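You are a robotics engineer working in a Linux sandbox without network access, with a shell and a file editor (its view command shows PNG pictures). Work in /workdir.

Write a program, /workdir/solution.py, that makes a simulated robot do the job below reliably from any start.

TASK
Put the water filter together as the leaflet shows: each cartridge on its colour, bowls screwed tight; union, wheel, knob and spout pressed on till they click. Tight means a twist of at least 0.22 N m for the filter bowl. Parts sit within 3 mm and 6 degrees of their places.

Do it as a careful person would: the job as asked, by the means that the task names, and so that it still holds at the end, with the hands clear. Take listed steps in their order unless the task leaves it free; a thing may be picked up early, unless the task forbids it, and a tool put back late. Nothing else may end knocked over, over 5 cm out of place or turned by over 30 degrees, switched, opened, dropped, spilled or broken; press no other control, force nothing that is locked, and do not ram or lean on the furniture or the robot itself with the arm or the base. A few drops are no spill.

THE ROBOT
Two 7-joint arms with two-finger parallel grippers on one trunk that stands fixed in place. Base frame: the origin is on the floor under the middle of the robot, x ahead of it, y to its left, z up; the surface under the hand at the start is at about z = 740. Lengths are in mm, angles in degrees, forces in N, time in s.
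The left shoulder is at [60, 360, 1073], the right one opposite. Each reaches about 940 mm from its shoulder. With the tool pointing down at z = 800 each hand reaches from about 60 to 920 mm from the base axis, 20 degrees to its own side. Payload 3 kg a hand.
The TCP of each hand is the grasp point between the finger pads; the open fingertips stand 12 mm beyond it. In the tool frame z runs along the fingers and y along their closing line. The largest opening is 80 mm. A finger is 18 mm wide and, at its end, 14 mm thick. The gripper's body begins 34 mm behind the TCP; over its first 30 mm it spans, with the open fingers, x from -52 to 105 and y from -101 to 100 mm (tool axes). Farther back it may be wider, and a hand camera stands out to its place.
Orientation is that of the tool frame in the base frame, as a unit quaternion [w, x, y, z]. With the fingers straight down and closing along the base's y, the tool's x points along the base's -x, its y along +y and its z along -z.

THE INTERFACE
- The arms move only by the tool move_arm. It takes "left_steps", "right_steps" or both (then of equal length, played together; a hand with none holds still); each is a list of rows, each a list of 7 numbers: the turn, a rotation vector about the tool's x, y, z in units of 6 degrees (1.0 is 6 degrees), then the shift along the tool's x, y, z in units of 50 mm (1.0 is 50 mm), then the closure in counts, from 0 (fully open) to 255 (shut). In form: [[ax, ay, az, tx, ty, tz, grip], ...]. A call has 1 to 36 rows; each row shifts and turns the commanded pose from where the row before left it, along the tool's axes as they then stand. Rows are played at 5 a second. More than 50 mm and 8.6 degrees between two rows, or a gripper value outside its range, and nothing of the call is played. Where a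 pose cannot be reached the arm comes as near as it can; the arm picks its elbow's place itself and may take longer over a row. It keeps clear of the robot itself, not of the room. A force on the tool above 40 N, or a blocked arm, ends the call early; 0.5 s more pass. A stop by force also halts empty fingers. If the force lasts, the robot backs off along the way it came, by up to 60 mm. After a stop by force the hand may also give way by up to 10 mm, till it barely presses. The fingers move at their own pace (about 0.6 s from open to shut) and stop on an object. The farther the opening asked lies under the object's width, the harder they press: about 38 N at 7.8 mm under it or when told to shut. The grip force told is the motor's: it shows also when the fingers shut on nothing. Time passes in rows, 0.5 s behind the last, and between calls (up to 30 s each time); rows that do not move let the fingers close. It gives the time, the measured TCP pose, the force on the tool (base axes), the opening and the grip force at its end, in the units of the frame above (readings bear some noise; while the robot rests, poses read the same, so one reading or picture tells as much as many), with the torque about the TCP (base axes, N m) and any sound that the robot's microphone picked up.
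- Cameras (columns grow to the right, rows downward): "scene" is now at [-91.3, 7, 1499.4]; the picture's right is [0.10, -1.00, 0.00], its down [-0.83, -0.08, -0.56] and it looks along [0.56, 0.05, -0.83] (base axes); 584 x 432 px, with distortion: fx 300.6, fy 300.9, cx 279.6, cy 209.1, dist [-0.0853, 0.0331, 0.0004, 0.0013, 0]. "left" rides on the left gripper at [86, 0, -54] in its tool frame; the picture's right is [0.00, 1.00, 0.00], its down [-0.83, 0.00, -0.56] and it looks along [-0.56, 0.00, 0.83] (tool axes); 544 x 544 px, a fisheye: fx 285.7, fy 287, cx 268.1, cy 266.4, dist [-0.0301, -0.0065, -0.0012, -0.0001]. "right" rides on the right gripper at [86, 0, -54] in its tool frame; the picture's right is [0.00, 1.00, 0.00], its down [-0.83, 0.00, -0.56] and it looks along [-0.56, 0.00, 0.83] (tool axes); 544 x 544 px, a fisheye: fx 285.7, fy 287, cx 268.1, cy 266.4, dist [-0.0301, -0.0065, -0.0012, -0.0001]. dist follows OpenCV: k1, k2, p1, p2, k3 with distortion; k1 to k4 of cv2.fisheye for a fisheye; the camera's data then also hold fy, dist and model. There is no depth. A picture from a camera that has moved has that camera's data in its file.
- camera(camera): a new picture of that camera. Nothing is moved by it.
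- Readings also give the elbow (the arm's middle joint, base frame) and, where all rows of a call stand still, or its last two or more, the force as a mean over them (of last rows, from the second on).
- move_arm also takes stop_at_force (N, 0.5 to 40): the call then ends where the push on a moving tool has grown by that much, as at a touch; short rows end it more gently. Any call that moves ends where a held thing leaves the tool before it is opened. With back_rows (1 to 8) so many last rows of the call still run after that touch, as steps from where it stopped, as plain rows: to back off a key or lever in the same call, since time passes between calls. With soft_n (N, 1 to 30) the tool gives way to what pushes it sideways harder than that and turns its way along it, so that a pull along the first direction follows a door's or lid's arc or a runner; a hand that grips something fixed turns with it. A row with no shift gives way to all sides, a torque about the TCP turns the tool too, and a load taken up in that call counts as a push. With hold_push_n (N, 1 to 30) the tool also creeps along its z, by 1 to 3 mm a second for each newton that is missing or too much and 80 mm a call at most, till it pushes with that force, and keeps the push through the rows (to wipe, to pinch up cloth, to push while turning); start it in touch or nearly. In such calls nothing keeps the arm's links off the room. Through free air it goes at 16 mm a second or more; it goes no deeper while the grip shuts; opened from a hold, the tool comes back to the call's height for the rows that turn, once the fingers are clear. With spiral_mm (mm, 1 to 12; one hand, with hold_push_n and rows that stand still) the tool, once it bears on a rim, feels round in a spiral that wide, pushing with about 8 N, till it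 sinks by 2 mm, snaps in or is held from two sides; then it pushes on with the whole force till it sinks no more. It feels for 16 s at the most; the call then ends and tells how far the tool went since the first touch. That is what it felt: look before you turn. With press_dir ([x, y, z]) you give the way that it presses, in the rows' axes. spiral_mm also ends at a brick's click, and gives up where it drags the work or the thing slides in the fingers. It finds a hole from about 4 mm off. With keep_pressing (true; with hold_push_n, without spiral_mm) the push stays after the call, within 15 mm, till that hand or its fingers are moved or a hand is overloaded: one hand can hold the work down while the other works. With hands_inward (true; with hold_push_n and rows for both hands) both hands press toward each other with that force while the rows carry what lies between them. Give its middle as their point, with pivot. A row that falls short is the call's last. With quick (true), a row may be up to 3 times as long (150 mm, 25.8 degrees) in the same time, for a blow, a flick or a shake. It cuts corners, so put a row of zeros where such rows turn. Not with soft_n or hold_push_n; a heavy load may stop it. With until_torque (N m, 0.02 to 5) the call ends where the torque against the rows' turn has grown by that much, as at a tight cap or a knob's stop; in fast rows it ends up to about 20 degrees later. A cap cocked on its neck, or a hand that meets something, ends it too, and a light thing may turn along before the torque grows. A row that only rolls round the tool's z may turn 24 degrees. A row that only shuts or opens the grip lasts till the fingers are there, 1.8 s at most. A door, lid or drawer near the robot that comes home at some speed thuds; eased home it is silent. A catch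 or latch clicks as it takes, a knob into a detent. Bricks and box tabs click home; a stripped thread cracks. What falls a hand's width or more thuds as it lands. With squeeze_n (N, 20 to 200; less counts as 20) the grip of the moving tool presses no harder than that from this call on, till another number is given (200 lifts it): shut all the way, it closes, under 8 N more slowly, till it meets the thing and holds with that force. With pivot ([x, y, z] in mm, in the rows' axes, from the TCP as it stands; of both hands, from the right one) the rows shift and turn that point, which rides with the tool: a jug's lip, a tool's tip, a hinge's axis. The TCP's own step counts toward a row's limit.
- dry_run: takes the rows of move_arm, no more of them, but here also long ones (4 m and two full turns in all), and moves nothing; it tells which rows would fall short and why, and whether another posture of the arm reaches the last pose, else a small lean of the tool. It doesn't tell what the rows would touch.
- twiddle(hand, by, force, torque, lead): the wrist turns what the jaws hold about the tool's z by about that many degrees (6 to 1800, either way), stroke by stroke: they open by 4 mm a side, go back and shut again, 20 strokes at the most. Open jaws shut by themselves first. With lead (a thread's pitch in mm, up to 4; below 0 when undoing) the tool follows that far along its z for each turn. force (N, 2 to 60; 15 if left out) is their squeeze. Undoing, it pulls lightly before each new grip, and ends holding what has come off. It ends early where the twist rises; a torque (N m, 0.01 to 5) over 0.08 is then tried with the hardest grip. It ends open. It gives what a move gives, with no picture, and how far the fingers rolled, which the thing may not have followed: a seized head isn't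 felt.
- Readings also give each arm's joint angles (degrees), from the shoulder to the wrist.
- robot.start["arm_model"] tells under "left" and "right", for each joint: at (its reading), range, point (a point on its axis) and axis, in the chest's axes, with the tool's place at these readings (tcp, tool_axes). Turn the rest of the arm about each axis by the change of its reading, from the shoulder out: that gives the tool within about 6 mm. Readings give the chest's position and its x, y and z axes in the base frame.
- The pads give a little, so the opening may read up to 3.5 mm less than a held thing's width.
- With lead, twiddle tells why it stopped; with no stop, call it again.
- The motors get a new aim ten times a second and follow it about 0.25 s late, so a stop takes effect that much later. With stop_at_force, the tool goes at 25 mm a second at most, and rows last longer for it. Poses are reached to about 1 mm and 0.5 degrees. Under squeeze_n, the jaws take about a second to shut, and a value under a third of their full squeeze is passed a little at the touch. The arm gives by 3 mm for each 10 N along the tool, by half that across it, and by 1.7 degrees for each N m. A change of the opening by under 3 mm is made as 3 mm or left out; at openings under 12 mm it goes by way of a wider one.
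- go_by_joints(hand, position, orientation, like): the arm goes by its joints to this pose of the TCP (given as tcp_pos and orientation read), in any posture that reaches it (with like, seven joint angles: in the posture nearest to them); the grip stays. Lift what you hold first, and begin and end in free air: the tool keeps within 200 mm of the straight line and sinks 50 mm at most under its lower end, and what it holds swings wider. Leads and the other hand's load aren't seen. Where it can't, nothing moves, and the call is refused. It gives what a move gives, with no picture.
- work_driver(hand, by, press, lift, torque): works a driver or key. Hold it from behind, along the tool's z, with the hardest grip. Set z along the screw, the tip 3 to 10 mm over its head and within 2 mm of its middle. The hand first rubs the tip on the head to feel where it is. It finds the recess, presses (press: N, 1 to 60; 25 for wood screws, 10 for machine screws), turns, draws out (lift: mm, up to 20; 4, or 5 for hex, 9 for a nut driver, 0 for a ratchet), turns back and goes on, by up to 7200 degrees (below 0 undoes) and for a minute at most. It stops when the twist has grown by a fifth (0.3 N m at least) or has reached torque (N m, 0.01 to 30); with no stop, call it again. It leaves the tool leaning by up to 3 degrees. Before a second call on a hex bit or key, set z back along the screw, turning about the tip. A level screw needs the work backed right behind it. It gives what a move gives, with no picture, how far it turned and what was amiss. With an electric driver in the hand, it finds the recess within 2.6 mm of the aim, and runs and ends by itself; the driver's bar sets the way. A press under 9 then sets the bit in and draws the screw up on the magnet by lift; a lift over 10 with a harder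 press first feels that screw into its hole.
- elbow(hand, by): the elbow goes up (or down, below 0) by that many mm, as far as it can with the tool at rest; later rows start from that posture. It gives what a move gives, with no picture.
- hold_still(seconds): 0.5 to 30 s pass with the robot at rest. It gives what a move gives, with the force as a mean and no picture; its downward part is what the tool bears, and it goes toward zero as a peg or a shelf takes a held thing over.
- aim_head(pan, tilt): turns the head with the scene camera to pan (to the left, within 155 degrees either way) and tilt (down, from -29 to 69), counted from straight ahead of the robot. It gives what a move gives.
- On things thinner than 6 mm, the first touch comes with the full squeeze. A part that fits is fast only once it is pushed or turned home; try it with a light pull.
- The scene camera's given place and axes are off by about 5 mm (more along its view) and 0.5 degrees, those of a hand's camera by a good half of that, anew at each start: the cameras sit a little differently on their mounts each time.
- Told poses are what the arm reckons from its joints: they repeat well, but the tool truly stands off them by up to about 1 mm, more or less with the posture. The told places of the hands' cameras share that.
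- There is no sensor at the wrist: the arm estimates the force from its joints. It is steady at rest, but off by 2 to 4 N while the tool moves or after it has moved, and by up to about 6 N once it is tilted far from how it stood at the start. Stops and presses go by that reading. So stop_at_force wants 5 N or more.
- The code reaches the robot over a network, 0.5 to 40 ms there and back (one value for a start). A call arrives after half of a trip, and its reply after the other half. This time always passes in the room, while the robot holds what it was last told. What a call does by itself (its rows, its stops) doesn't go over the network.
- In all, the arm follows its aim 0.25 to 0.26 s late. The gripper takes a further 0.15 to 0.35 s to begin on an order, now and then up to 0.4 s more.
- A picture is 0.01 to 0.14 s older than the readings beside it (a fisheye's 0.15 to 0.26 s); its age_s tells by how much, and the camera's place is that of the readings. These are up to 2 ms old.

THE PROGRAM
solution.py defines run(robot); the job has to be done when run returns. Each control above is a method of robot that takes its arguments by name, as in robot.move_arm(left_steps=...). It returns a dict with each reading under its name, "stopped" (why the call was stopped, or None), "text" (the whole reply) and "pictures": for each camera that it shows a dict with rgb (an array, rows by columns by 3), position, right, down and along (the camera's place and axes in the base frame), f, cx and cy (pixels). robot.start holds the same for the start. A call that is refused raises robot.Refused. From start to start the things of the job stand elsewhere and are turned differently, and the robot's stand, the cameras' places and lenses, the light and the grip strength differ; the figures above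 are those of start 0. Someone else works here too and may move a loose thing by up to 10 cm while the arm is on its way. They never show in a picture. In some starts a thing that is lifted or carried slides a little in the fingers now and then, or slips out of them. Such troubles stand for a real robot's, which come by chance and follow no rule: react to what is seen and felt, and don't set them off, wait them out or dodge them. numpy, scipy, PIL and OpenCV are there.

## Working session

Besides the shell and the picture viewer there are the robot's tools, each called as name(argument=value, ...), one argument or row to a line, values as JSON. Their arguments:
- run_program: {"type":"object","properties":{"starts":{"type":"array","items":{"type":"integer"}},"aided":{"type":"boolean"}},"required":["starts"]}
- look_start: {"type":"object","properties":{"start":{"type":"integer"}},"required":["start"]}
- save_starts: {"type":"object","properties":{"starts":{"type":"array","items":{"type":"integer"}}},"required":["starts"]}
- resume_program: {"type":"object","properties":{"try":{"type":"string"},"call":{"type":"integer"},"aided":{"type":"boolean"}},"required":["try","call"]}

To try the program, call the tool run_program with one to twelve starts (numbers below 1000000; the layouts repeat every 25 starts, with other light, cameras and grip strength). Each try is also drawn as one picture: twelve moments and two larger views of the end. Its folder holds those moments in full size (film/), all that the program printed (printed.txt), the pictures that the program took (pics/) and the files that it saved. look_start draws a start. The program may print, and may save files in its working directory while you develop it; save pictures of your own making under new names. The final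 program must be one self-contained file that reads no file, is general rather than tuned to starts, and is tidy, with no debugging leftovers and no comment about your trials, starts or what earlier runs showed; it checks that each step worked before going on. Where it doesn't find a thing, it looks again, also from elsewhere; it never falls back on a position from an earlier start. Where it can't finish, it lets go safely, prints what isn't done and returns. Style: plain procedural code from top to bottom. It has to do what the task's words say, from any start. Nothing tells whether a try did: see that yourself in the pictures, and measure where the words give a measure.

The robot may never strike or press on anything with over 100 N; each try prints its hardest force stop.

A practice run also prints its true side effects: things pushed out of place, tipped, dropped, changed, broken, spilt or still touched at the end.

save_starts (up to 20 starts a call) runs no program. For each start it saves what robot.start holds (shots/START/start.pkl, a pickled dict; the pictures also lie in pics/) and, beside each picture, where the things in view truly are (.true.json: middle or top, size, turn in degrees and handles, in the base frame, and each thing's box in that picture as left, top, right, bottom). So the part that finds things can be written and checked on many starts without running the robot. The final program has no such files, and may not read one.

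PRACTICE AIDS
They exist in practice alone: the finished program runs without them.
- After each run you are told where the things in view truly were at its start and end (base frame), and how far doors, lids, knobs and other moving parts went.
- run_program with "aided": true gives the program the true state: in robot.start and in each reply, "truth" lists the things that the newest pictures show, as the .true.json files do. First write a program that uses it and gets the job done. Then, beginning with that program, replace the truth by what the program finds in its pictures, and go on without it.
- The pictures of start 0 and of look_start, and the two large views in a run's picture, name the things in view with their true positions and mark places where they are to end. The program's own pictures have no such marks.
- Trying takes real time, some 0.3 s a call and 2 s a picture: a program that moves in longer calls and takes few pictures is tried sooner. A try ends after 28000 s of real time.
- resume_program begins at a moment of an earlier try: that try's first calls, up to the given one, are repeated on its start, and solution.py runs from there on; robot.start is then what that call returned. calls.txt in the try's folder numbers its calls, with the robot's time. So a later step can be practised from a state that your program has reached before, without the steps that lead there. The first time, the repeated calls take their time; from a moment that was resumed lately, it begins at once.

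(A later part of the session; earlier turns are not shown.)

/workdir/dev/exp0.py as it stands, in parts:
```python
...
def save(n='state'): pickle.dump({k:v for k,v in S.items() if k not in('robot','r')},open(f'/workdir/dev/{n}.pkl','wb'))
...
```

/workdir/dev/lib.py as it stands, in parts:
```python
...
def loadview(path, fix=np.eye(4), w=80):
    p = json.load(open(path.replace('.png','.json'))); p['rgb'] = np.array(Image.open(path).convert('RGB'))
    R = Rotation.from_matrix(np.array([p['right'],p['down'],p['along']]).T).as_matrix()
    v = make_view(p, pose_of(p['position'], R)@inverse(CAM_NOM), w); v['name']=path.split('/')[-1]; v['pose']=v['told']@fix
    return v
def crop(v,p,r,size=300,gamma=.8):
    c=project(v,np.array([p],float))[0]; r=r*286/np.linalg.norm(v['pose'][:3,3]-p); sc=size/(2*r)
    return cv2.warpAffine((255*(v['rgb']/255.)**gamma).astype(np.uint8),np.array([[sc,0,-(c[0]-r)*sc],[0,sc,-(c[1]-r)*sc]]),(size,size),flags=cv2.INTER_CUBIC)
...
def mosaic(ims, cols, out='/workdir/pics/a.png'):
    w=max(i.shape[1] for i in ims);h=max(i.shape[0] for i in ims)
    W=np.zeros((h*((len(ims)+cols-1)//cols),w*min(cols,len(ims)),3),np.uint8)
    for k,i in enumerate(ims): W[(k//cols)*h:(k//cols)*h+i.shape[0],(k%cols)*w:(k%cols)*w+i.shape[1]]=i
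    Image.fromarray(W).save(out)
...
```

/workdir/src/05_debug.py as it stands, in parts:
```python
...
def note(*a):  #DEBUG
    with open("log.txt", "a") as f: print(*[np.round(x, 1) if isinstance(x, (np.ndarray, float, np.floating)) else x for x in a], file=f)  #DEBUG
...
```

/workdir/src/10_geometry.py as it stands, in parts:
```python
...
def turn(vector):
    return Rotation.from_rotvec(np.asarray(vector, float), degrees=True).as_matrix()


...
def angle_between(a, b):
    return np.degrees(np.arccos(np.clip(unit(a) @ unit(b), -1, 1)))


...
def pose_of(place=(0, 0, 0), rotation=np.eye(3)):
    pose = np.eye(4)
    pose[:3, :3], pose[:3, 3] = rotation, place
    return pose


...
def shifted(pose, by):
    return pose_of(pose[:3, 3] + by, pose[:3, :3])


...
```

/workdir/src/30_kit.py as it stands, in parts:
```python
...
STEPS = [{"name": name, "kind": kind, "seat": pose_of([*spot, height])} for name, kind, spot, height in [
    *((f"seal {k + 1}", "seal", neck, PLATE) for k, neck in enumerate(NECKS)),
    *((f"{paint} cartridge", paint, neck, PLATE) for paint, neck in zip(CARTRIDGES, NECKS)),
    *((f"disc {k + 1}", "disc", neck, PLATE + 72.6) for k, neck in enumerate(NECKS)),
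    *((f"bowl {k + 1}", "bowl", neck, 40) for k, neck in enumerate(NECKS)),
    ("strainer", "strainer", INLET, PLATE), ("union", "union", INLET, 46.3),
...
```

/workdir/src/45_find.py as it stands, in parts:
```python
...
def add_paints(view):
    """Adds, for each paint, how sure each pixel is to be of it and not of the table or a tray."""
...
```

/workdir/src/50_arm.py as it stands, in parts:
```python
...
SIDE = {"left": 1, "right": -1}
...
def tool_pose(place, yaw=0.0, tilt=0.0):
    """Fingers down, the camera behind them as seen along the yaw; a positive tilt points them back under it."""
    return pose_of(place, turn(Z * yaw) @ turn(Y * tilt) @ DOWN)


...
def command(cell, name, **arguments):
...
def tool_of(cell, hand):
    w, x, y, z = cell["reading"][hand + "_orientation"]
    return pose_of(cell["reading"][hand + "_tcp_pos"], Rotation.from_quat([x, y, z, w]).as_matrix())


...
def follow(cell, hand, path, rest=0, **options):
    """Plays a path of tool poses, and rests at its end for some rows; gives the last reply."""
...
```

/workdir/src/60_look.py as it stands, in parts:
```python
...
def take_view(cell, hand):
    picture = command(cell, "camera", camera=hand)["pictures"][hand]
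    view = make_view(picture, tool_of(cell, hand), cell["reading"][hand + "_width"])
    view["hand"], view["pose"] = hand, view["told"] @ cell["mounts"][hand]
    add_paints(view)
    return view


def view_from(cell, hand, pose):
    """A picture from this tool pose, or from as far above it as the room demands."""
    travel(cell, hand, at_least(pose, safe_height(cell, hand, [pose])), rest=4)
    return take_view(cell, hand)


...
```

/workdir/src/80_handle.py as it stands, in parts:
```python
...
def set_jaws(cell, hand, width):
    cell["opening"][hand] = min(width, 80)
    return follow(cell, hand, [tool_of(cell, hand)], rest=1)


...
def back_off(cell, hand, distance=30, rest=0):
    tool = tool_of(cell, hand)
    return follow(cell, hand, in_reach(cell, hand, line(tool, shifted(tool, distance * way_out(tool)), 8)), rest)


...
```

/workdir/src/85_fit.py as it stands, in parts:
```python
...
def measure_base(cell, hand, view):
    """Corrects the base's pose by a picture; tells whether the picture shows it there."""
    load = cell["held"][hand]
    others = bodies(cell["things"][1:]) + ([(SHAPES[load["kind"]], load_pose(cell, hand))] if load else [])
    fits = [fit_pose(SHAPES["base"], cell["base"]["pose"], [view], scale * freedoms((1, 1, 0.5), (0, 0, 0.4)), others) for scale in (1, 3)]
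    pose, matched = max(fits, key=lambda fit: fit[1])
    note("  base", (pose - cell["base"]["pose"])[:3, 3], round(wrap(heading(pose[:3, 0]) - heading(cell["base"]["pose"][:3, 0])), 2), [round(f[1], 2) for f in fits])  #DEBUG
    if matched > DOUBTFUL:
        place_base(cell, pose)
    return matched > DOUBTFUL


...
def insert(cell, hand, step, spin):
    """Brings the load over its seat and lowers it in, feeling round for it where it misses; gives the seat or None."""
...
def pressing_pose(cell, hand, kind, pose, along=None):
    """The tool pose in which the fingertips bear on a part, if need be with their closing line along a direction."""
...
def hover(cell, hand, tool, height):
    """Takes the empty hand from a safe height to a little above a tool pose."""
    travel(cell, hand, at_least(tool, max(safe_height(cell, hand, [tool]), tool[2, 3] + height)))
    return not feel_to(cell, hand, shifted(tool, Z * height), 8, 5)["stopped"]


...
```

```bash
cd /workdir && sed -i 's/\[round(f\[1\], 2) for f in fits\]/[round(float(f[1]), 2) for f in fits]/' src/85_fit.py; cat > dev/lg.sh <<'E'
# compact log: lg.sh dir from to [all]
if [ -n "$4" ]; then sed -n "$2,$3p" /workdir/runs/$1/log.txt; else sed -n "$2,$3p" /workdir/runs/$1/log.txt | grep -v -E '^  (load|base)'; fi | sed 's/np.float64//g; s/stopped in row [0-9]* ([a-z]* hand): //; s/  */ /g' | cut -c1-150
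E
sh dev/lg.sh 028_start1 60 400
```

```text
== seal 3 call 189
inspect left seal r0.61 d1.1 t1/0
seal 3 left cost 2.5 lean 0.0 seat t 375.1 428
 pregrasp r0.60 d1.1 t1/0 moved [-0. -0. -0.1] paint 0.8 0.9
 down [0.2 0.1 0.6] the force on the tool changed
 shut 3.8 36.7 of 3.9
 insert [ 0.1 0.7 16.7] [-0.4, 0.4, 0.6] 0
 press [ 0.3 -0.1 15. ] [-1.9, -0.3, 3.2] 0
 seen [ 0.7 -0.3 14.7] r0.59 d0.9 t1/3
 press [ 0.4 -0.9 -1.1] [-11.1, 4.2, 28.7] 0
 seen [ 0.7 -1.3 -0.4] r0.64 d1.6 t1/0
== cream cartridge call 227
inspect left cream r0.47 d1.4 t0/0
cream cartridge left cost 0.1 lean 0.0 seat t 440.9 501
 pregrasp r0.49 d1.4 t0/0 moved [-0. 0.1 0. ] paint 0.9 0.8
 down [-0.3 0.3 -0.4] None
 shut 36.3 37.2 of 37
 insert [ 0.2 -0.4 0.3] [-2.1, -0.1, 2.5] 0
 seen [-0.1 0. -0.4] r0.43 d0.9 t0/0
== black cartridge call 246
inspect left black r0.65 d1.0 t0/0
black cartridge left cost 0.0 lean 0.0 seat t 479.5 541
 pregrasp r0.65 d0.9 t0/0 moved [-0.1 -0. 0. ] paint 0.8 0.8
 down [-0.3 0.3 -0.3] None
 shut 36.0 37.0 of 37
 insert [ 0.4 -0.7 -0.7] [-0.7, 0.7, 2.7] 0
 seen [ 1.1 0.3 -0.7] r0.57 d1.1 t1/0
== orange cartridge call 265
inspect left orange r0.55 d1.1 t1/0
orange cartridge left cost 0.8 lean 0.0 seat t 521.2 585
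 pregrasp r0.49 d1.2 t1/0 moved [0. 0. 0.1] paint 0.8 0.9
 down [ 0. -0.8 0.1] None
 shut 37.0 36.9 of 37
 insert [ 0.5 -0.8 -0.3] [-2.0, 2.0, 1.0] 0
 seen [ 0.3 -0.3 -0.7] r0.58 d1.1 t0/0
== disc 1 call 284
inspect right disc r0.51 d0.9 t1/0
disc 1 right cost 2.5 lean 0.0 seat t 573.0 634
 pregrasp r0.50 d1.0 t1/0 moved [ 0.1 -0.1 0. ] paint 0.8 0.8
 down [ 0.2 -0.1 -0.4] None
 shut 40.6 36.9 of 41.8
 host [ 0.1 -0.6 0. ] 0.6
 host [0.4 0. 0. ] 0.5
 insert [0.2 0.4 0.7] [-1.1, -1.3, 1.7] 0
 seen [0. 0.3 0.5] r0.56 d1.1 t1/0
== disc 2 call 306
inspect left disc r0.38 d1.3 t3/3
disc 2 left cost 3.9 lean 10.0 seat t 614.3 672
 pregrasp r0.42 d1.3 t3/3 moved [-0.1 0.1 0.2] paint 0.8 0.8
 down [0.5 0.1 0.4] None
 shut 40.6 37.5 of 41.8
 host [ 0.8 -0.4 0. ] 0.5
 host [ 0.8 -0.4 0. ] 0.5
 insert [ 0.5 -0.6 -0.4] [-0.8, 2.4, 2.9] 0
 seen [ 0.9 -0.2 0.4] r0.48 d1.2 t1/0
== disc 3 call 326
nothing seen 1 inf
bowl ['r0.56 d1.1 t90/90', 'r0.53 d1.1 t90/90', 'r0.53 d0.6 t90/90', 'r0.24 d95.9 t90/90']
union ['r0.66 d0.8 t1/0 y0']
wheel ['r0.49 d1.4 t3/0']
knob ['r0.61 [496, -206, 759] t0', 'r0.30 [428, 760, 754] t75']
disc ['r0.34 d0.7 t1/0', 'r0.34 d378.3 t176/0']
spout ['r0.48 [399, -333, 814] t1', 'r0.31 [419, 748, 752] t92']
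strainer ['r0.43 d2.3 t3/0', 'r0.43 d367.7 t99/0']
inspect right disc r0.53 d1.6 t0/0
disc 3 right cost 3.0 lean 10.0 seat t 813.4 915
 pregrasp r0.47 d1.5 t0/0 moved [-0.1 0.1 0. ] paint 0.7 0.7
 down [ 0.3 0.5 -0.1] None
 shut 40.4 36.8 of 41.8
 host [ 0.7 -0.3 0. ] 0.6
 host [ 0.8 -0.3 0. ] 0.6
 insert [-1.1 0.9 -0.1] [-3.1, 0.3, 5.0] 0
 seen [ 0.3 -0.2 -0.2] r0.51 d1.2 t1/0
== bowl 1 call 404
inspect right bowl r0.47 d0.9 t90/90
bowl 1 right cost 14.0 lean 60.0 [528. -84. 740.] t 856.2 968
 pregrasp r0.48 d0.9 t90/90 moved [ 0.1 -0.1 -0.1] paint 0.9 0.9
 down [ 0. -0. -1.] None
 shut 55.9 36.5 of 57.0
 put down [-0.2 -0.6 1. ] 55.9
inspect right bowl r0.44 d1.4 t0/0
bowl 1 right cost 0.0 lean 0.0 seat t 893.8 1010
 pregrasp r0.44 d1.4 t0/0 moved [-0.1 0.1 -0. ] paint 0.7 0.7
 down [ 0.2 -0.1 -0. ] None
 shut 32.7 37.0 of 34.4
 insert [-0.3 -0.4 4.7] [-2.2, -1.2, 0.7] 0
 ! twiddle None the twist at the wrist rose to the torque asked for
 twiddle [372.1 81.6 895. ] 720.0 7 the twist at the wrist rose to the torque asked for [0.05, -0.05, 0.0]
 ! twiddle None the twist at the wrist rose to the torque asked for
 twiddle [372.1 81.9 895.1] 1.0 2 the twist at the wrist rose to the torque asked for [0.01, 0.07, -0.09]
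 seen [ 0. 0.6 -1. ] r0.52 d1.8 t0/0
== bowl 2 call 441
inspect left bowl r0.48 d1.1 t91/90
bowl 2 left cost 17.3 lean 90.0 [568.4 -43.6 768.4] t 1024.7 1216
 pregrasp r0.47 d1.0 t90/90 moved [-0. -0. -0.] paint 0.9 0.9
 down [ 0.8 -0. 0.5] None
 shut 55.5 36.9 of 57.0
 put down [ 0.9 -0.2 0.3] 55.5
inspect left bowl r0.47 d1.1 t90/90
bowl 2 left cost 11.2 lean 40.0 [416. -84. 740.] t 1062.8 1254
 pregrasp r0.47 d1.0 t90/90 moved [-0.1 -0. -0.2] paint 0.9 0.9
 down [0.7 1. 0. ] None
 shut 55.9 37.4 of 57.0
 put down [0.2 0.4 0.8] 55.9
inspect left bowl r0.48 d0.5 t0/0
bowl 2 left cost 0.0 lean 0.0 seat t 1098.4 1292
 pregrasp r0.49 d0.8 t0/0 moved [ 0.2 -0. -0.2] paint 0.8 0.8
 down [-0.1 -0.7 0.3] None
 shut 32.9 37.0 of 34.4
 insert [ 0.3 -0.1 3.1] [-0.4, -1.7, 0.9] 0
 ! twiddle None the twist at the wrist rose to the torque asked for
 twiddle [464.1 96.7 896.4] 735.0 7 the twist at the wrist rose to the torque asked for [-0.11, -0.04, 0.01]
 ! twiddle None the twist at the wrist rose to the torque asked for
 twiddle [464.1 96.3 896.4] 0.0 2 the twist at the wrist rose to the torque asked for [-0.1, -0.19, -0.05]
 seen [ 0.6 -1. -1.4] r0.51 d1.0 t0/0
== bowl 3 call 497
inspect right bowl r0.46 d1.2 t90/90
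bowl 3 right cost 18.5 lean 90.0 [535.6 -43.6 768.4] t 1220.8 1486
 pregrasp r0.44 d1.3 t90/90 moved [-0.1 -0.1 -0. ] paint 0.8 0.8
 down [ 0. 0.6 -0.2] None
 shut 55.6 37.6 of 57.0
 put down [-0.1 0.3 -0.1] 55.8
inspect right bowl r0.07 d82.7 t91/90
nothing seen 1 13.4
 ! move_arm thud None
bowl ['r0.49 d0.6 t0/0', 'r0.12 d645.3 t0/0']
union ['r0.62 d0.9 t0/0 y0']
wheel ['r0.53 d1.1 t1/0']
knob ['r0.62 [496, -206, 760] t2', 'r0.30 [432, 753, 760] t15']
spout ['r0.35 [399, -333, 814] t1', 'r0.31 [421, 748, 752] t90']
strainer ['r0.45 d1.3 t1/0', 'r0.28 d428.7 t92/0']
inspect left bowl r0.46 d1.1 t0/0
bowl 3 left cost 0.0 lean 0.0 seat t 1423.6 1747
 pregrasp r0.46 d1.2 t0/0 moved [ 0.1 0.1 -0.1] paint 0.8 0.8
 down [-0.4 0.4 -0.4] None
 shut 33.1 37.0 of 34.4
 insert [-0.1 -0.7 4.1] [-1.8, 1.1, 1.9] 0
 ! twiddle None the twist at the wrist rose to the torque asked for
 twiddle [555.7 111. 894.9] 705.0 7 the twist at the wrist rose to the torque asked for [-0.11, -0.17, -0.04]
 ! twiddle None the twist at the wrist rose to the torque asked for
 twiddle [555.7 110.8 894.9] 1.0 2 the twist at the wrist rose to the torque asked for [-0.06, -0.2, 0.01]
 seen [ 0. -0.9 -1.4] r0.41 d0.7 t0/0
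== strainer call 595
inspect left strainer r0.34 d0.8 t2/0
strainer left cost 3.0 lean 20.0 seat t 1538.8 1947
 pregrasp r0.34 d1.0 t2/0 moved [ 0.1 -0. 0.3] paint 0.6 0.7
 down [ 0.3 -0. 0. ] None
 shut 12.8 37.0 of 13.5
 insert [ 0.6 -0.8 -1.4] [-2.4, 2.4, 4.4] 0
 seen [-1.8 -0.1 4.5] r0.50 d6.4 t3/0
END ['strainer', 'union', 'wheel', 'knob', 'spout'] 1801.2 2227
```

```bash
cd /workdir && sh dev/lg.sh 028_start3 1 400
```

```text
== seal 1 call None
bowl ['r0.56 d1.6 t90/91', 'r0.56 d1.7 t91/91', 'r0.54 d1.0 t90/90', 'r0.37 d78.2 t89/90']
orange ['r0.60 d1.8 t0/0', 'r0.07 d277.9 t91/0']
union ['r0.67 d1.6 t1/0 y-1']
cream ['r0.51 d1.4 t1/0', 'r0.15 d318.2 t86/0']
black ['r0.65 d1.3 t90/90', 'r0.09 d405.8 t1/90']
seal ['r0.50 d1.4 t1/0', 'r0.49 d1.2 t1/0', 'r0.48 d1.5 t1/0', 'r0.06 d270.5 t0/0']
wheel ['r0.58 d1.8 t3/0']
knob ['r0.49 [431, -225, 759] t1', 'r0.34 [508, 770, 766] t93']
disc ['r0.50 d1.1 t1/0', 'r0.38 d1.5 t2/4', 'r0.38 d1.0 t2/3', 'r0.32 d335.8 t176/3']
spout ['r0.33 [476, 748, 749] t90', 'r0.23 [565, 764, 751] t97']
strainer ['r0.59 d1.1 t91/90', 'r0.34 d493.9 t81/90']
inspect right seal r0.57 d1.2 t1/0
seal 1 right cost 2.5 lean 0.0 seat t 196.8 257
 pregrasp r0.57 d1.1 t1/0 moved [-0.1 -0. -0.2] paint 0.9 0.9
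 down [0.3 0.4 0.5] the force on the tool change
 shut 3.9 41.1 of 3.9
 insert [ 0.5 -0. 14.7] [0.6, -1.8, 1.2] 0
 press [ 1.8 0.5 -0.3] [-5.1, -7.1, 22.8] 0
 seen [ 0.6 0.1 -0.1] r0.67 d1.0 t1/0
== seal 2 call 108
inspect left seal r0.60 d1.6 t1/0
seal 2 left cost 2.5 lean 0.0 seat t 251.4 313
 pregrasp r0.58 d1.6 t1/0 moved [-0. -0.1 -0.1] paint 0.9 0.9
 down [ 0.5 -0.6 0.1] the force on the tool changed
 shut 3.9 41.3 of 3.9
 insert [ 0.4 0.2 14.6] [1.2, -0.1, 1.8] 0
 ! move_arm None the force on the tool passed its limit at 55 N (the readings are from after the stop); the commanded pose is now the measured one
 press [ 0.9 -1. 13.2] [1.3, 1.5, 1.8] 0
 seen [ 1. 0.8 11.2] r0.72 d2.3 t0/1
 press [ 1.5 -0.5 -0.8] [-5.7, 6.2, 29.5] 0
 seen [ 0.8 -0.7 -0.1] r0.71 d1.6 t1/0
== seal 3 call 148
inspect left seal r0.64 d1.3 t1/0
seal 3 left cost 2.5 lean 0.0 seat t 316.6 380
 pregrasp r0.63 d1.3 t1/0 moved [ 0. 0. -0.] paint 0.9 0.9
 down [0.3 0.3 0.6] the force on the tool changed
 shut 3.7 41.1 of 3.9
 ! move_arm None the force on the tool passed its limit at 40 N (the readings are from after the stop); the commanded pose is now the measured one
 insert [-0.2 0.3 15.6] [1.8, 0.5, 2.6] 0
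 press [ 0.6 -0.6 -0.6] [-1.4, 0.6, 6.6] 0
 seen [ 1.2 0.5 -0.2] r0.55 d1.8 t1/0
== cream cartridge call 172
inspect left cream r0.49 d1.0 t0/0
cream cartridge left cost 0.0 lean 0.0 seat t 361.5 431
 pregrasp r0.45 d1.1 t0/0 moved [ 0.1 -0.1 -0. ] paint 0.8 0.8
 down [0.2 0.5 0.1] None
 shut 35.7 40.9 of 37
 insert [ 0.5 0.4 -0.4] [1.4, 0.6, 2.4] 0
 seen [ 0.9 0.5 -0.6] r0.49 d1.5 t0/0
== black cartridge call 191
inspect left black r0.62 d1.0 t90/90
black cartridge left cost 15.4 lean 60.0 [800.1 332. 740. ] t 402.0 480
 pregrasp r0.69 d1.0 t90/90 moved [ 0.1 -0.2 -0.1] paint 0.8 0.8
 down [-0.1 0.3 -0.7] None
 shut 36.0 40.6 of 37
 put down [ 0.7 -0. 0.6] 36.0
inspect left black r0.64 d1.5 t0/180
black cartridge left cost 0.0 lean 0.0 seat t 438.1 515
 pregrasp r0.64 d1.5 t0/180 moved [-0. 0. 0.1] paint 0.8 0.8
 down [ 0. 0.3 -0.5] None
 shut 36.4 40.7 of 37
 insert [-0.1 0.3 -0.5] [0.8, 0.1, 1.0] 0
 seen [-1.1 0.2 -0.7] r0.58 d0.6 t1/180
== orange cartridge call 227
inspect left orange r0.62 d1.3 t0/0
orange cartridge left cost 0.3 lean 0.0 seat t 480.9 558
 pregrasp r0.59 d1.4 t0/0 moved [0. 0. 0.1] paint 0.8 0.8
 down [0.2 0.4 0.2] None
 shut 36.2 40.8 of 37
 insert [ 0.9 0.1 -0.1] [-0.2, 1.2, 0.8] 0
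 seen [ 0.3 -0.3 -0.6] r0.59 d1.1 t0/0
== disc 1 call 249
inspect left disc r0.51 d0.9 t0/0
disc 1 left cost 2.5 lean 0.0 seat t 522.4 600
 pregrasp r0.51 d1.0 t0/0 moved [-0. 0. 0.1] paint 0.8 0.8
 down [ 0.6 -0.5 0. ] None
 shut 40.6 40.8 of 41.8
 host [-0. 0.3 0. ] 0.5
 host [0.6 0.3 0. ] 0.4
 insert [ 0.1 -1.1 0.9] [0.2, 0.9, 2.0] 0
 seen [0.3 0.1 0.1] r0.50 d1.6 t0/0
== disc 2 call 268
inspect left disc r0.49 d1.2 t4/5
disc 2 left cost 2.9 lean 10.0 seat t 559.5 636
 pregrasp r0.44 d1.1 t4/5 moved [ 0.1 0.1 -0.1] paint 0.8 0.8
 down [-0.6 -0.9 -0.1] None
 shut 40.3 40.8 of 41.8
 host [-0.4 0.4 0. ] 0.6
 host [-0.6 0.3 0. ] 0.5
 insert [0.4 0. 0.1] [1.8, -0.9, 1.0] 0
 seen [-0.7 0.4 -0.4] r0.44 d0.6 t0/0
== disc 3 call 287
inspect left disc r0.39 d1.5 t3/3
disc 3 left cost 2.5 lean 0.0 seat t 597.7 675
 pregrasp r0.42 d1.3 t2/3 moved [-0.2 0.1 0.2] paint 0.7 0.7
 down [ 0.4 -0.1 0.1] None
 shut 40.3 41.1 of 41.8
 host [0.4 0.4 0. ] 0.6
 host [0.5 0.2 0. ] 0.6
 insert [ 0. -0.3 0.7] [0.0, -1.4, 0.2] 0
 seen [ 1. -0.5 -0. ] r0.60 d1.6 t0/0
== bowl 1 call 306
inspect right bowl r0.54 d1.5 t90/91
bowl 1 right cost 11.4 lean 50.0 [528. -68. 740.] t 645.7 723
 pregrasp r0.54 d1.5 t90/91 moved [0. 0. 0.] paint 0.9 0.9
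 down [ 0.4 0.2 -0.6] None
 shut 55.9 41.1 of 57.0
 put down [ 0.9 -0.6 0.8] 55.9
inspect left bowl r0.52 d1.1 t0/0
bowl 1 left cost 0.0 lean 0.0 seat t 692.5 772
 pregrasp r0.48 d1.1 t0/0 moved [-0. -0.1 -0.1] paint 0.8 0.7
 down [ 0.6 -0.7 0.1] None
 shut 32.6 41.3 of 34.4
 insert [0.2 0.1 4.6] [1.2, 1.7, -0.4] 0
 ! twiddle None the twist at the wrist rose to the torque asked for
 twiddle [606. 20.3 896.5] 720.0 6 the twist at the wrist rose to the torque asked for [0.02, 0.39, 0.05]
 ! twiddle None the twist at the wrist rose to the torque asked for
 twiddle [606.2 20.7 896.3] 1.0 2 the twist at the wrist rose to the torque asked for [-0.07, 0.23, 0.04]
 seen [-0.3 -0.7 -1.1] r0.57 d1.1 t0/0
== bowl 2 call 346
inspect right bowl r0.50 d1.1 t90/90
bowl 2 right cost 14.4 lean 60.0 [432. -52. 740.] t 803.8 949
 pregrasp r0.46 d1.2 t90/90 moved [ 0.1 -0. -0.1] paint 0.7 0.8
 down [ 1.7 0.4 31.4] the force on the tool change
 shut 70.9 0.1 of 57.0
inspect right bowl r0.49 d1.1 t90/90
bowl 2 right cost 15.8 lean 60.0 [432. -52. 740.] t 826.7 976
 pregrasp r0.50 d1.3 t90/90 moved [ 0.1 -0.2 -0.1] paint 0.9 0.9
 down [ 0.2 -0.7 46.9] the force on the tool changed
 shut 70.9 0.1 of 57.0
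inspect right bowl r0.49 d0.6 t90/90
bowl 2 left cost 23.9 lean 50.0 [432. -52. 740.] t 854.8 1007
inspect left bowl r0.45 d0.6 t90/90
bowl 2 left cost 21.9 lean 50.0 [432. -52. 740.] t 883.3 1033
 pregrasp r0.29 d37.4 t90/90 moved [-0. -0. 0.1] paint 0.1 0.7
inspect left bowl r0.10 d4.2 t90/90
nothing seen 2 22.7
END ['bowl 2', 'bowl 3', 'strainer', 'union', 'wheel', 'knob', 'spout'] 922.2 1088
```

```bash
cd /workdir && ls runs/028_start3 | tr '\n' ' ' | cut -c1-1500; ls runs/028_start3/pics | wc -l; ls runs/028_start3/pics | sed -n 150,160p;  head -5 runs/028_start3/calls.txt | cut -c1-200; sed -n 190,194p runs/028_start3/calls.txt | cut -c1-200; du -sh runs; df -h /workdir | tail -1
```

```text
calls.txt cell0.pkl.gz cell1.pkl.gz cell10.pkl.gz cell2.pkl.gz cell3.pkl.gz cell4.pkl.gz cell5.pkl.gz cell6.pkl.gz cell7.pkl.gz cell8.pkl.gz cell9.pkl.gz film film.png log.txt pics printed.txt s000_inspect_seal.jpg s001_pregrasp_seal.jpg s002_hover_seal.jpg s003_fit_seal.jpg s004_inspect_seal.jpg s005_pregrasp_seal.jpg s006_hover_seal.jpg s007_fit_seal.jpg s008_fit_seal.jpg s009_inspect_seal.jpg s010_pregrasp_seal.jpg s011_hover_seal.jpg s012_fit_seal.jpg s013_inspect_cream.jpg s014_pregrasp_cream.jpg s015_hover_cream.jpg s016_fit_cream.jpg s017_inspect_black.jpg s018_pregrasp_black.jpg s019_inspect_black.jpg s020_pregrasp_black.jpg s021_hover_black.jpg s022_fit_black.jpg s023_inspect_orange.jpg s024_pregrasp_orange.jpg s025_hover_orange.jpg s026_fit_orange.jpg s027_inspect_disc.jpg s028_pregrasp_disc.jpg s029_hover_disc.jpg s030_fit_disc.jpg s031_inspect_disc.jpg s032_pregrasp_disc.jpg s033_hover_disc.jpg s034_fit_disc.jpg s035_inspect_disc.jpg s036_pregrasp_disc.jpg s037_hover_disc.jpg s038_fit_disc.jpg s039_inspect_bowl.jpg s040_pregrasp_bowl.jpg s041_inspect_bowl.jpg s042_pregrasp_bowl.jpg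 s043_hover_bowl.jpg s044_fit_bowl.jpg s045_inspect_bowl.jpg s046_pregrasp_bowl.jpg s047_inspect_bowl.jpg s048_pregrasp_bowl.jpg s049_inspect_bowl.jpg s050_inspect_bowl.jpg s051_pregrasp_bowl.jpg s052_inspect_bowl.jpg solution.py 
246
257_left.png
263_left.json
263_left.png
265_left.json
265_left.png
268_left.json
268_left.png
272_left.json
272_left.png
278_left.json
278_left.png
1 3.8 s move_arm
2 7.5 s move_arm
3 7.5 s camera
4 10.9 s move_arm
5 10.9 s camera
190 391.1 s move_arm
191 391.1 s camera
192 397.7 s move_arm
193 397.7 s camera
194 402.0 s move_arm
533M	runs
/dev/vda        252G  2.0G   80G   3% /
```

```bash
cd /workdir/dev && cat > t_x.py <<'E'
from lib import *
import gzip
def cellof(d,n): return pickle.load(gzip.open(f'/workdir/runs/{d}/cell{n}.pkl.gz'))
def pics(d,a,b): return [f for f in sorted(glob.glob(f'/workdir/runs/{d}/pics/*.png')) if a<=int(f.split('/')[-1].split('_')[0])<=b]
if __name__=='__main__':
    ims=[crop(loadview(f),np.array([568,561,759.]),62,280,.6) for f in pics('028_start3',192,200)][:3]
    ims+=[crop(loadview(f),np.array([800,332,790.]),62,280,.6) for f in pics('028_start3',205,216)][:3]
    mosaic(ims,3)
E
cp t_x.py rd.py; python t_x.py
```

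```text
(no output)
```

View /workdir/pics/a.png

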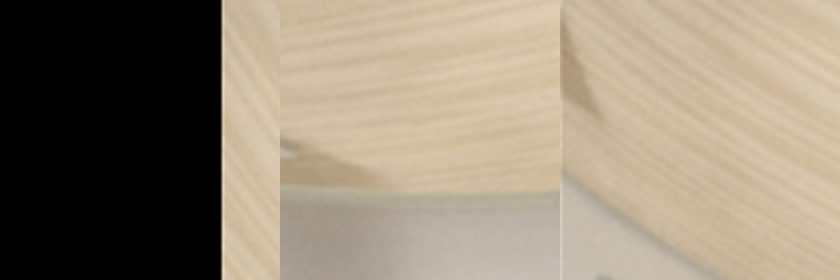

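```bash
cd /workdir/dev && ls ../runs/028_start3/pics/*.png | xargs -n1 basename | sed 's/_.*//' | tr '\n' ' '; cat > rd.py <<'E'
from lib import *
import gzip
def cellof(d,n): return pickle.load(gzip.open(f'/workdir/runs/{d}/cell{n}.pkl.gz'))
def pics(d,a=1,b=9999): return [f for f in sorted(glob.glob(f'/workdir/runs/{d}/pics/*.png'),key=num) if a<=num(f)<=b and 'scene' not in f]
def num(f): return int(f.split('/')[-1].split('_')[0])
def near(d,p,a=1,b=9999,dist=200):
    out=[]
    for f in pics(d,a,b):
        j=json.load(open(f.replace('.png','.json'))); r=np.array(p)-j['position']
        if np.linalg.norm(r)<dist and angle_between(r,j['along'])<35: out.append(f)
    return out
def views(d,fs,w=80):
    m=cellof(d,1)['mounts']; V=[]
    for f in fs:
        h='left' if 'left' in f else 'right'; v=loadview(f,m[h],w); v['hand']=h; add_paints(v); V.append(v)
    return V
E
python - <<'E'
from rd import *
d='028_start3'; ims=[]
for p in ([568,561,759.],[800,332,783.]):
    fs=near(d,p); print([num(f) for f in fs]); ims+=[crop(loadview(f),np.array(p),62,280,.6) for f in fs[-3:]]
mosaic(ims,3)
E
```

```text
000 000 000 004 006 009 011 015 018 020 023 026 028 031 033 037 039 044 046 049 051 054 056 059 061 064 069 071 074 076 080 082 086 088 090 093 095 097 100 102 104 107 109 111 117 120 132 137 139 141 147 149 161 177 179 181 183 189 191 203 205 208 210 215 217 224 226 228 231 236 244 246 248 255 257 263 265 268 272 278 280 287 289 291 293 299 301 307 309 311 313 319 321 327 329 331 334 339 341 347 352 354 356 361 370 372 374 380 382 391 394 396 400 406 408 410 416 419 423 426 429 432 435 [208, 226, 228, 231]
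[236, 244, 246, 248]
```

View /workdir/pics/a.png

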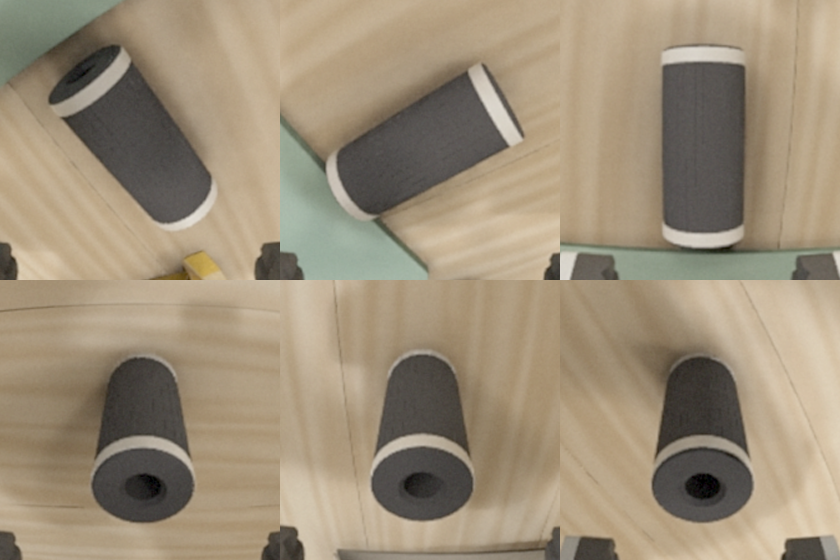

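```bash
cd /workdir/dev && python - <<'E'
from rd import *
ims=[]
for d,p in (('028_start3',[800,332,825.]),('028_start1',[624,464,833.])):
    fs=near(d,p,dist=160); print([num(f) for f in fs]); ims+=[crop(loadview(f),np.array(p),26,220,.45) for f in fs[-2:]]
d='028_start1'; fs=near(d,[535,-43,768.],560,700,260); print([num(f) for f in fs])
ims+=[crop(loadview(f),np.array([535,-43,768.]),150,220,.7) for f in fs[:8]]
mosaic(ims,4)
E
grep -n "thud" -B12 ../runs/028_start1/log.txt | grep -v "  load\|  base" | cut -c1-120 | tail -8
```

```text
[236, 244, 246, 248]
[285, 287, 289]
[563, 569, 572, 632, 634, 636]
268-bowl 3 right cost 18.5 lean 90.0 [535.6 -43.6 768.4] t 1220.8 1486
269- pregrasp r0.44 d1.3 t90/90 moved [-0.1 -0.1 -0. ] paint 0.8 0.8
270- down [ 0.   0.6 -0.2] None
271- shut 55.6 37.6 of 57.0
275- put down [-0.1  0.3 -0.1] 55.8
276-inspect right bowl r0.07 d82.7 t91/90
277-nothing seen 1 13.4
278:   ! move_arm thud None
```

View /workdir/pics/a.png

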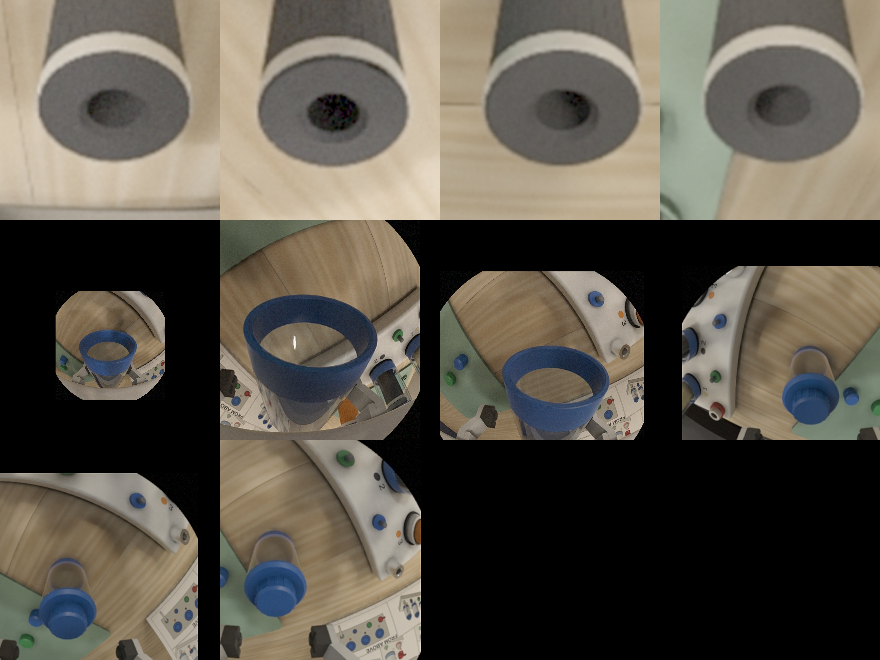

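```bash
cd /workdir/dev && python - <<'E'
from rd import *
d='028_start1'; fs=pics(d,558,585); print([num(f) for f in fs])
mosaic([cv2.resize(np.array(Image.open(f).convert('RGB')),(330,330),interpolation=cv2.INTER_AREA) for f in fs[:6]],3)
E
sed -n 497,522p ../runs/028_start1/calls.txt | tr '\n' ';'; sed -n 271,276p ../runs/028_start1/log.txt
```

```text
[563, 569, 572, 574, 576, 578, 580, 583, 585]
497 1201.4 s camera;498 1212.1 s move_arm;499 1216.0 s move_arm;500 1216.0 s camera;501 1220.8 s move_arm;502 1220.8 s camera;503 1231.4 s move_arm;504 1231.5 s camera;505 1235.6 s move_arm;506 1237.5 s move_arm;507 1238.8 s move_arm;508 1245.7 s move_arm;509 1245.7 s camera;510 1247.2 s move_arm;511 1249.0 s move_arm;512 1250.4 s move_arm;513 1251.7 s move_arm;514 1257.6 s move_arm;515 1257.6 s camera;516 1259.2 s elbow;517 1263.3 s move_arm;518 1263.4 s camera;519 1269.1 s move_arm;520 1269.1 s camera;521 1272.4 s move_arm;522 1272.5 s camera; shut 55.6 37.6 of 57.0
  load [ 0.9 -0.   0.4] [0.  0.4 0. ] 0.5
  load [ 0.8 -0.1  0.2] [ 0.8 -0.1  0. ] 0.6
  load is r0.00 d0.3 t90/90 w 55.8
 put down [-0.1  0.3 -0.1] 55.8
inspect right bowl r0.07 d82.7 t91/90
```

View /workdir/pics/a.png

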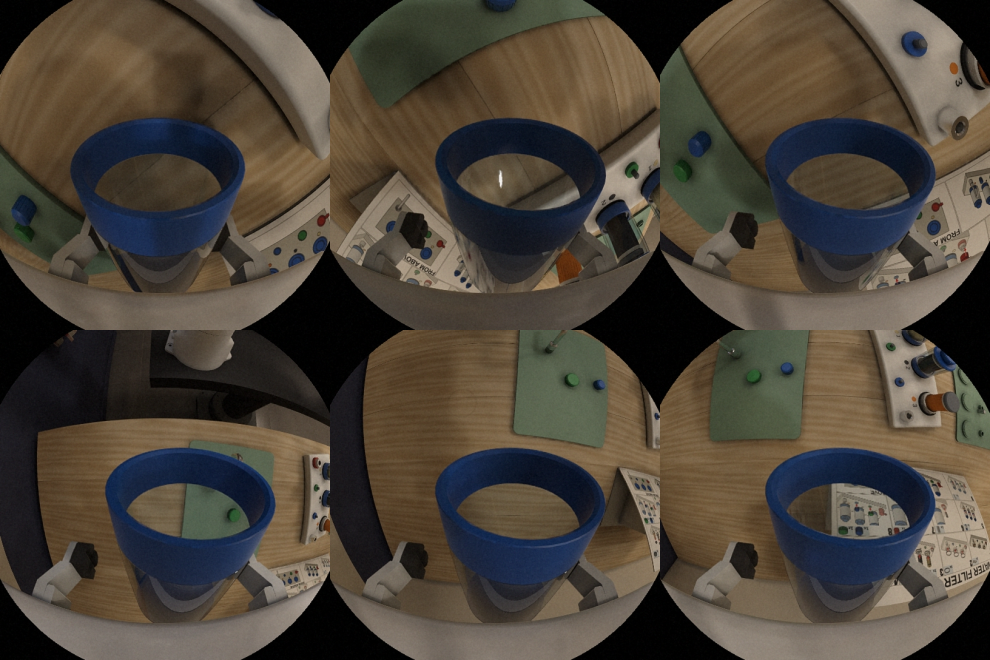

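```bash
cd /workdir/dev && python - <<'E'
from rd import *
d='028_start1'; fs=pics(d,580,634); print([(num(f),f[-9:-4]) for f in fs])
mosaic([cv2.resize(np.array(Image.open(f).convert('RGB')),(250,250),interpolation=cv2.INTER_AREA) for f in fs[:1]+fs[4:5]+fs[13:19]],4)
E
```

```text
[(580, 'right'), (583, '_left'), (585, '_left'), (587, '_left'), (589, '_left'), (592, '_left'), (594, '_left'), (596, '_left'), (598, '_left'), (600, '_left'), (602, '_left'), (604, '_left'), (606, '_left'), (608, '_left'), (612, 'right'), (614, 'right'), (616, 'right'), (618, 'right'), (620, 'right'), (622, 'right'), (624, 'right'), (626, 'right'), (628, 'right'), (632, '_left'), (634, '_left')]
```

View /workdir/pics/a.png

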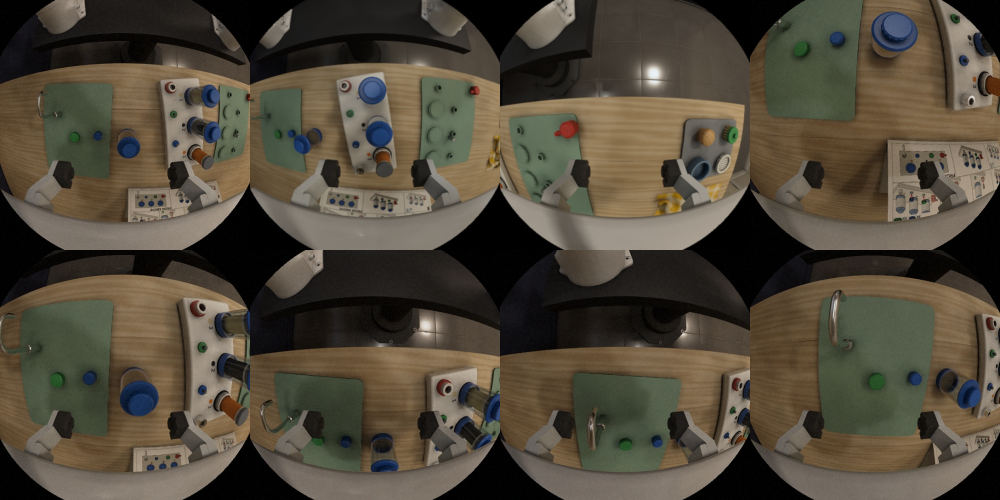

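```bash
cd /workdir && cat > dev/exp1.py <<'E'
import sys; sys.path.insert(0,'/workdir/dev')
from lib import *
def begin(robot,d,n):
    cell=pickle.load(gzip.open(f'/workdir/runs/{d}/cell{n}.pkl.gz')); cell['robot']=robot; cell['reading']=dict(robot.start)
    cell["ground"] = np.float32(cell["ground"]); cell["clutter"] = np.float32(cell["clutter"])
    cell["bare"] = np.unpackbits(cell["bare"])[:cell["ground"].size].reshape(cell["ground"].shape) > 0
    for h in SIDE: cell['opening'][h]=cell['reading'][h+'_width']
    return cell
def truths(cell,h,name):
    r=command(cell,'camera',camera=h); return [t for t in r['truth'] if name in t['name']]
E
sed -n 122,150p runs/028_start1/calls.txt | tr '\n' ';'
cat > solution.py <<'E'
import sys; sys.path.insert(0,'/workdir/dev')
from exp1 import *
def run(robot):
    cell=begin(robot,'028_start1',1); h='left'; step=STEPS[1]
    v=take_view(cell,h); measure_base(cell,h,v); seat=cell['base']['pose']@step['seat']
    note(tool_of(cell,h)[:3,3]-seat[:3,3], truths(cell,h,'seal'))
    tool=pressing_pose(cell,h,'seal',seat); set_jaws(cell,h,51.5); hover(cell,h,tool,20)
    for k in range(22):
        r=follow(cell,h,[shifted(tool_of(cell,h),-Z*(1.5+max(0,cell['reading'][h+'_wrist_force'][2])*.3))],rest=2)
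        note(tool_of(cell,h)[:3,3]-tool[:3,3],r[h+'_wrist_force'],r[h+'_wrist_torque'],r[h+'_width'],r['stopped'])
        if r['stopped']: break
    back_off(cell,h,35,rest=4); note(truths(cell,h,'seal'))
E
```

```text
122 255.5 s camera;123 261.8 s move_arm;124 266.4 s move_arm;125 266.4 s camera;126 270.7 s move_arm;127 270.7 s camera;128 274.9 s move_arm;129 274.9 s camera;130 278.4 s move_arm;131 279.5 s move_arm;132 280.8 s move_arm;133 284.6 s move_arm;134 284.6 s camera;135 287.5 s move_arm;136 287.6 s camera;137 290.0 s move_arm;138 291.3 s move_arm;139 292.6 s move_arm;140 294.0 s move_arm;141 295.1 s move_arm;142 296.2 s move_arm;143 299.8 s move_arm;144 301.3 s move_arm;145 302.6 s move_arm;146 304.6 s move_arm;147 304.6 s camera;148 306.3 s move_arm;149 307.5 s move_arm;150 309.2 s move_arm;
```

resume_program(
  try="028_start1",
  call=147,
  aided=true,
)

```text
start 1: the program ran to its end; ended at 317 s after 12 calls; force stops 1, the hardest at 44 N; side effects: none; picture: runs/029_start1/film.png
truly, at the start (base frame, mm): filter base middle [470.0, 67.0, 770.0], turned 9.0 degrees; bowl seal middle [417.0, 287.0, 758.0], turned -88.0 degrees; sediment cartridge middle [502.0, 465.0, 790.0], turned 139.0 degrees; centring disc middle [415.0, 365.0, 760.0], turned -88.0 degrees; bowl seal middle [502.0, 289.0, 758.0], turned -88.0 degrees; carbon cartridge middle [624.0, 464.0, 790.0], turned -88.0 degrees; centring disc middle [326.0, 362.0, 759.0], turned 43.0 degrees; bowl seal middle [587.0, 291.0, 758.0], turned -88.0 degrees; mineral cartridge middle [421.0, 477.0, 790.0], turned -47.0 degrees; centring disc middle [561.0, 360.0, 759.0], turned 86.0 degrees; inlet strainer middle [514.0, 354.0, 764.0], turned 76.0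 degrees; filter bowl middle [353.0, -234.0, 776.0], turned 35.0 degrees; filter bowl middle [488.0, -389.0, 776.0], turned -147.0 degrees; filter bowl middle [596.0, -289.0, 777.0], turned 74.0 degrees; hose union middle [341.0, 455.0, 764.0], turned 109.0 degrees; month wheel middle [504.0, -283.0, 756.0], turned -133.0 degrees
truly, at the end (base frame, mm): filter base middle [470.0, 67.0, 770.0], turned 9.0 degrees; bowl seal middle [374.0, 84.0, 777.0], turned 146.0 degrees; sediment cartridge middle [502.0, 465.0, 790.0], turned 139.0 degrees; centring disc middle [415.0, 365.0, 760.0], turned -88.0 degrees; bowl seal middle [466.0, 97.0, 794.0], turned -154.0 degrees; carbon cartridge middle [624.0, 465.0, 790.0], turned -88.0 degrees; centring disc middle [326.0, 362.0, 759.0], turned 43.0 degrees; bowl seal middle [587.0, 291.0, 758.0], turned -88.0 degrees; mineral cartridge middle [421.0, 477.0, 790.0], turned -47.0 degrees; centring disc middle [561.0, 360.0, 759.0], turned 86.0 degrees; inlet strainer middle [514.0, 354.0, 764.0], turned 76.0 degrees; filter bowl middle [353.0, -234.0, 776.0], turned 35.0 degrees; filter bowl middle [488.0, -389.0, 776.0], turned -147.0 degrees; filter bowl middle [596.0, -289.0, 777.0], turned 74.0 degrees; hose union middle [341.0, 455.0, 764.0], turned 109.0 degrees; month wheel middle [504.0, -283.0, 756.0], turned -133.0 degrees
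```

```bash
cd /workdir && cut -c1-420 runs/029_start1/log.txt
```

```text
  base [1.4 1.4 0.7] 0.3 [0.71, 0.71]
[ 0.1 -0.8 68. ] [{'name': 'bowl seal', 'centre': [374.0, 84.0, 777.0], 'size': [58.0, 58.0, 5.0], 'yaw': 146.0, 'tilt': 0, 'foot_top_z': [775.0, 780.0]}, {'name': 'bowl seal', 'centre': [467.0, 97.0, 794.0], 'size': [58.0, 58.0, 5.0], 'yaw': -154.0, 'tilt': 1, 'foot_top_z': [791.0, 798.0]}, {'name': 'bowl seal', 'centre': [587.0, 291.0, 758.0], 'size': [58.0, 58.0, 5.0], 'yaw': -88.0, 'tilt': 0, 'foot_top_z': [756.0
[-0.   0.7 17.4] [-0.3, 0.5, 1.2] [-0.05, -0.04, 0.13] 52.0 None
[-0.   0.6 16.9] [-1.0, 1.2, 4.8] [-0.09, 0.07, 0.11] 52.0 None
[ 0.2  0.6 16.5] [-2.2, 3.0, 10.6] [-0.08, 0.25, 0.08] 52.4 None
[ 0.4  0.4 16.1] [-4.7, 6.0, 20.7] [0.01, 0.55, 0.04] 52.6 None
   ! move_arm None stopped in row 3 (left hand): the force on the tool passed its limit at 44 N (the readings are from after the stop); the commanded pose is now the measured one
[ 2.2  0.1 16.2] [-0.1, 1.2, 2.4] [-0.13, 0.0, 0.01] 52.0 stopped in row 3 (left hand): the force on the tool passed its limit at 44 N (the readings are from after the stop); the commanded pose is now the measured one
[{'name': 'bowl seal', 'centre': [374.0, 84.0, 777.0], 'size': [58.0, 58.0, 5.0], 'yaw': 146.0, 'tilt': 0, 'foot_top_z': [775.0, 780.0]}, {'name': 'bowl seal', 'centre': [466.0, 97.0, 794.0], 'size': [58.0, 58.0, 5.0], 'yaw': -154.0, 'tilt': 1, 'foot_top_z': [791.0, 797.0]}, {'name': 'bowl seal', 'centre': [587.0, 291.0, 758.0], 'size': [58.0, 58.0, 5.0], 'yaw': -88.0, 'tilt': 0, 'foot_top_z': [756.0, 761.0]}]
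```

```bash
cd /workdir && cat > solution.py <<'E'
import sys; sys.path.insert(0,'/workdir/dev')
from exp1 import *
def run(robot):
    cell=begin(robot,'028_start1',1); h='left'; step=STEPS[1]
    v=take_view(cell,h); measure_base(cell,h,v); seat=cell['base']['pose']@step['seat']
    tool=pressing_pose(cell,h,'seal',seat); set_jaws(cell,h,51.5); hover(cell,h,tool,19)
    def st(r): note(tool_of(cell,h)[:3,3]-tool[:3,3],r[h+'_wrist_force'],r[h+'_width'],r['time_s'],r['stopped'])
    for push in (8,14,20,26):
        t=tool_of(cell,h); c=np.r_[tool[:2,3],t[2,3]]
        path=[pose_of(c+turn(Z*a)@[1.2,0,0],t[:3,:3]) for a in range(0,720,60)]+[pose_of(c,t[:3,:3])]
        st(follow(cell,h,path,hold_push_n=push))
    back_off(cell,h,35,rest=4); note([(t['centre'],t['tilt']) for t in truths(cell,h,'seal')])
    for k in range(3):
        v=view_from(cell,h,tool_pose(seat[:3,3]+[0,0,40],k*60,25)); ims=crop(v,seat[:3,3]+[0,0,10],36,400,.6); Image.fromarray(ims).save(f'ring{k}.png')
E
```

```text
(no output)
```

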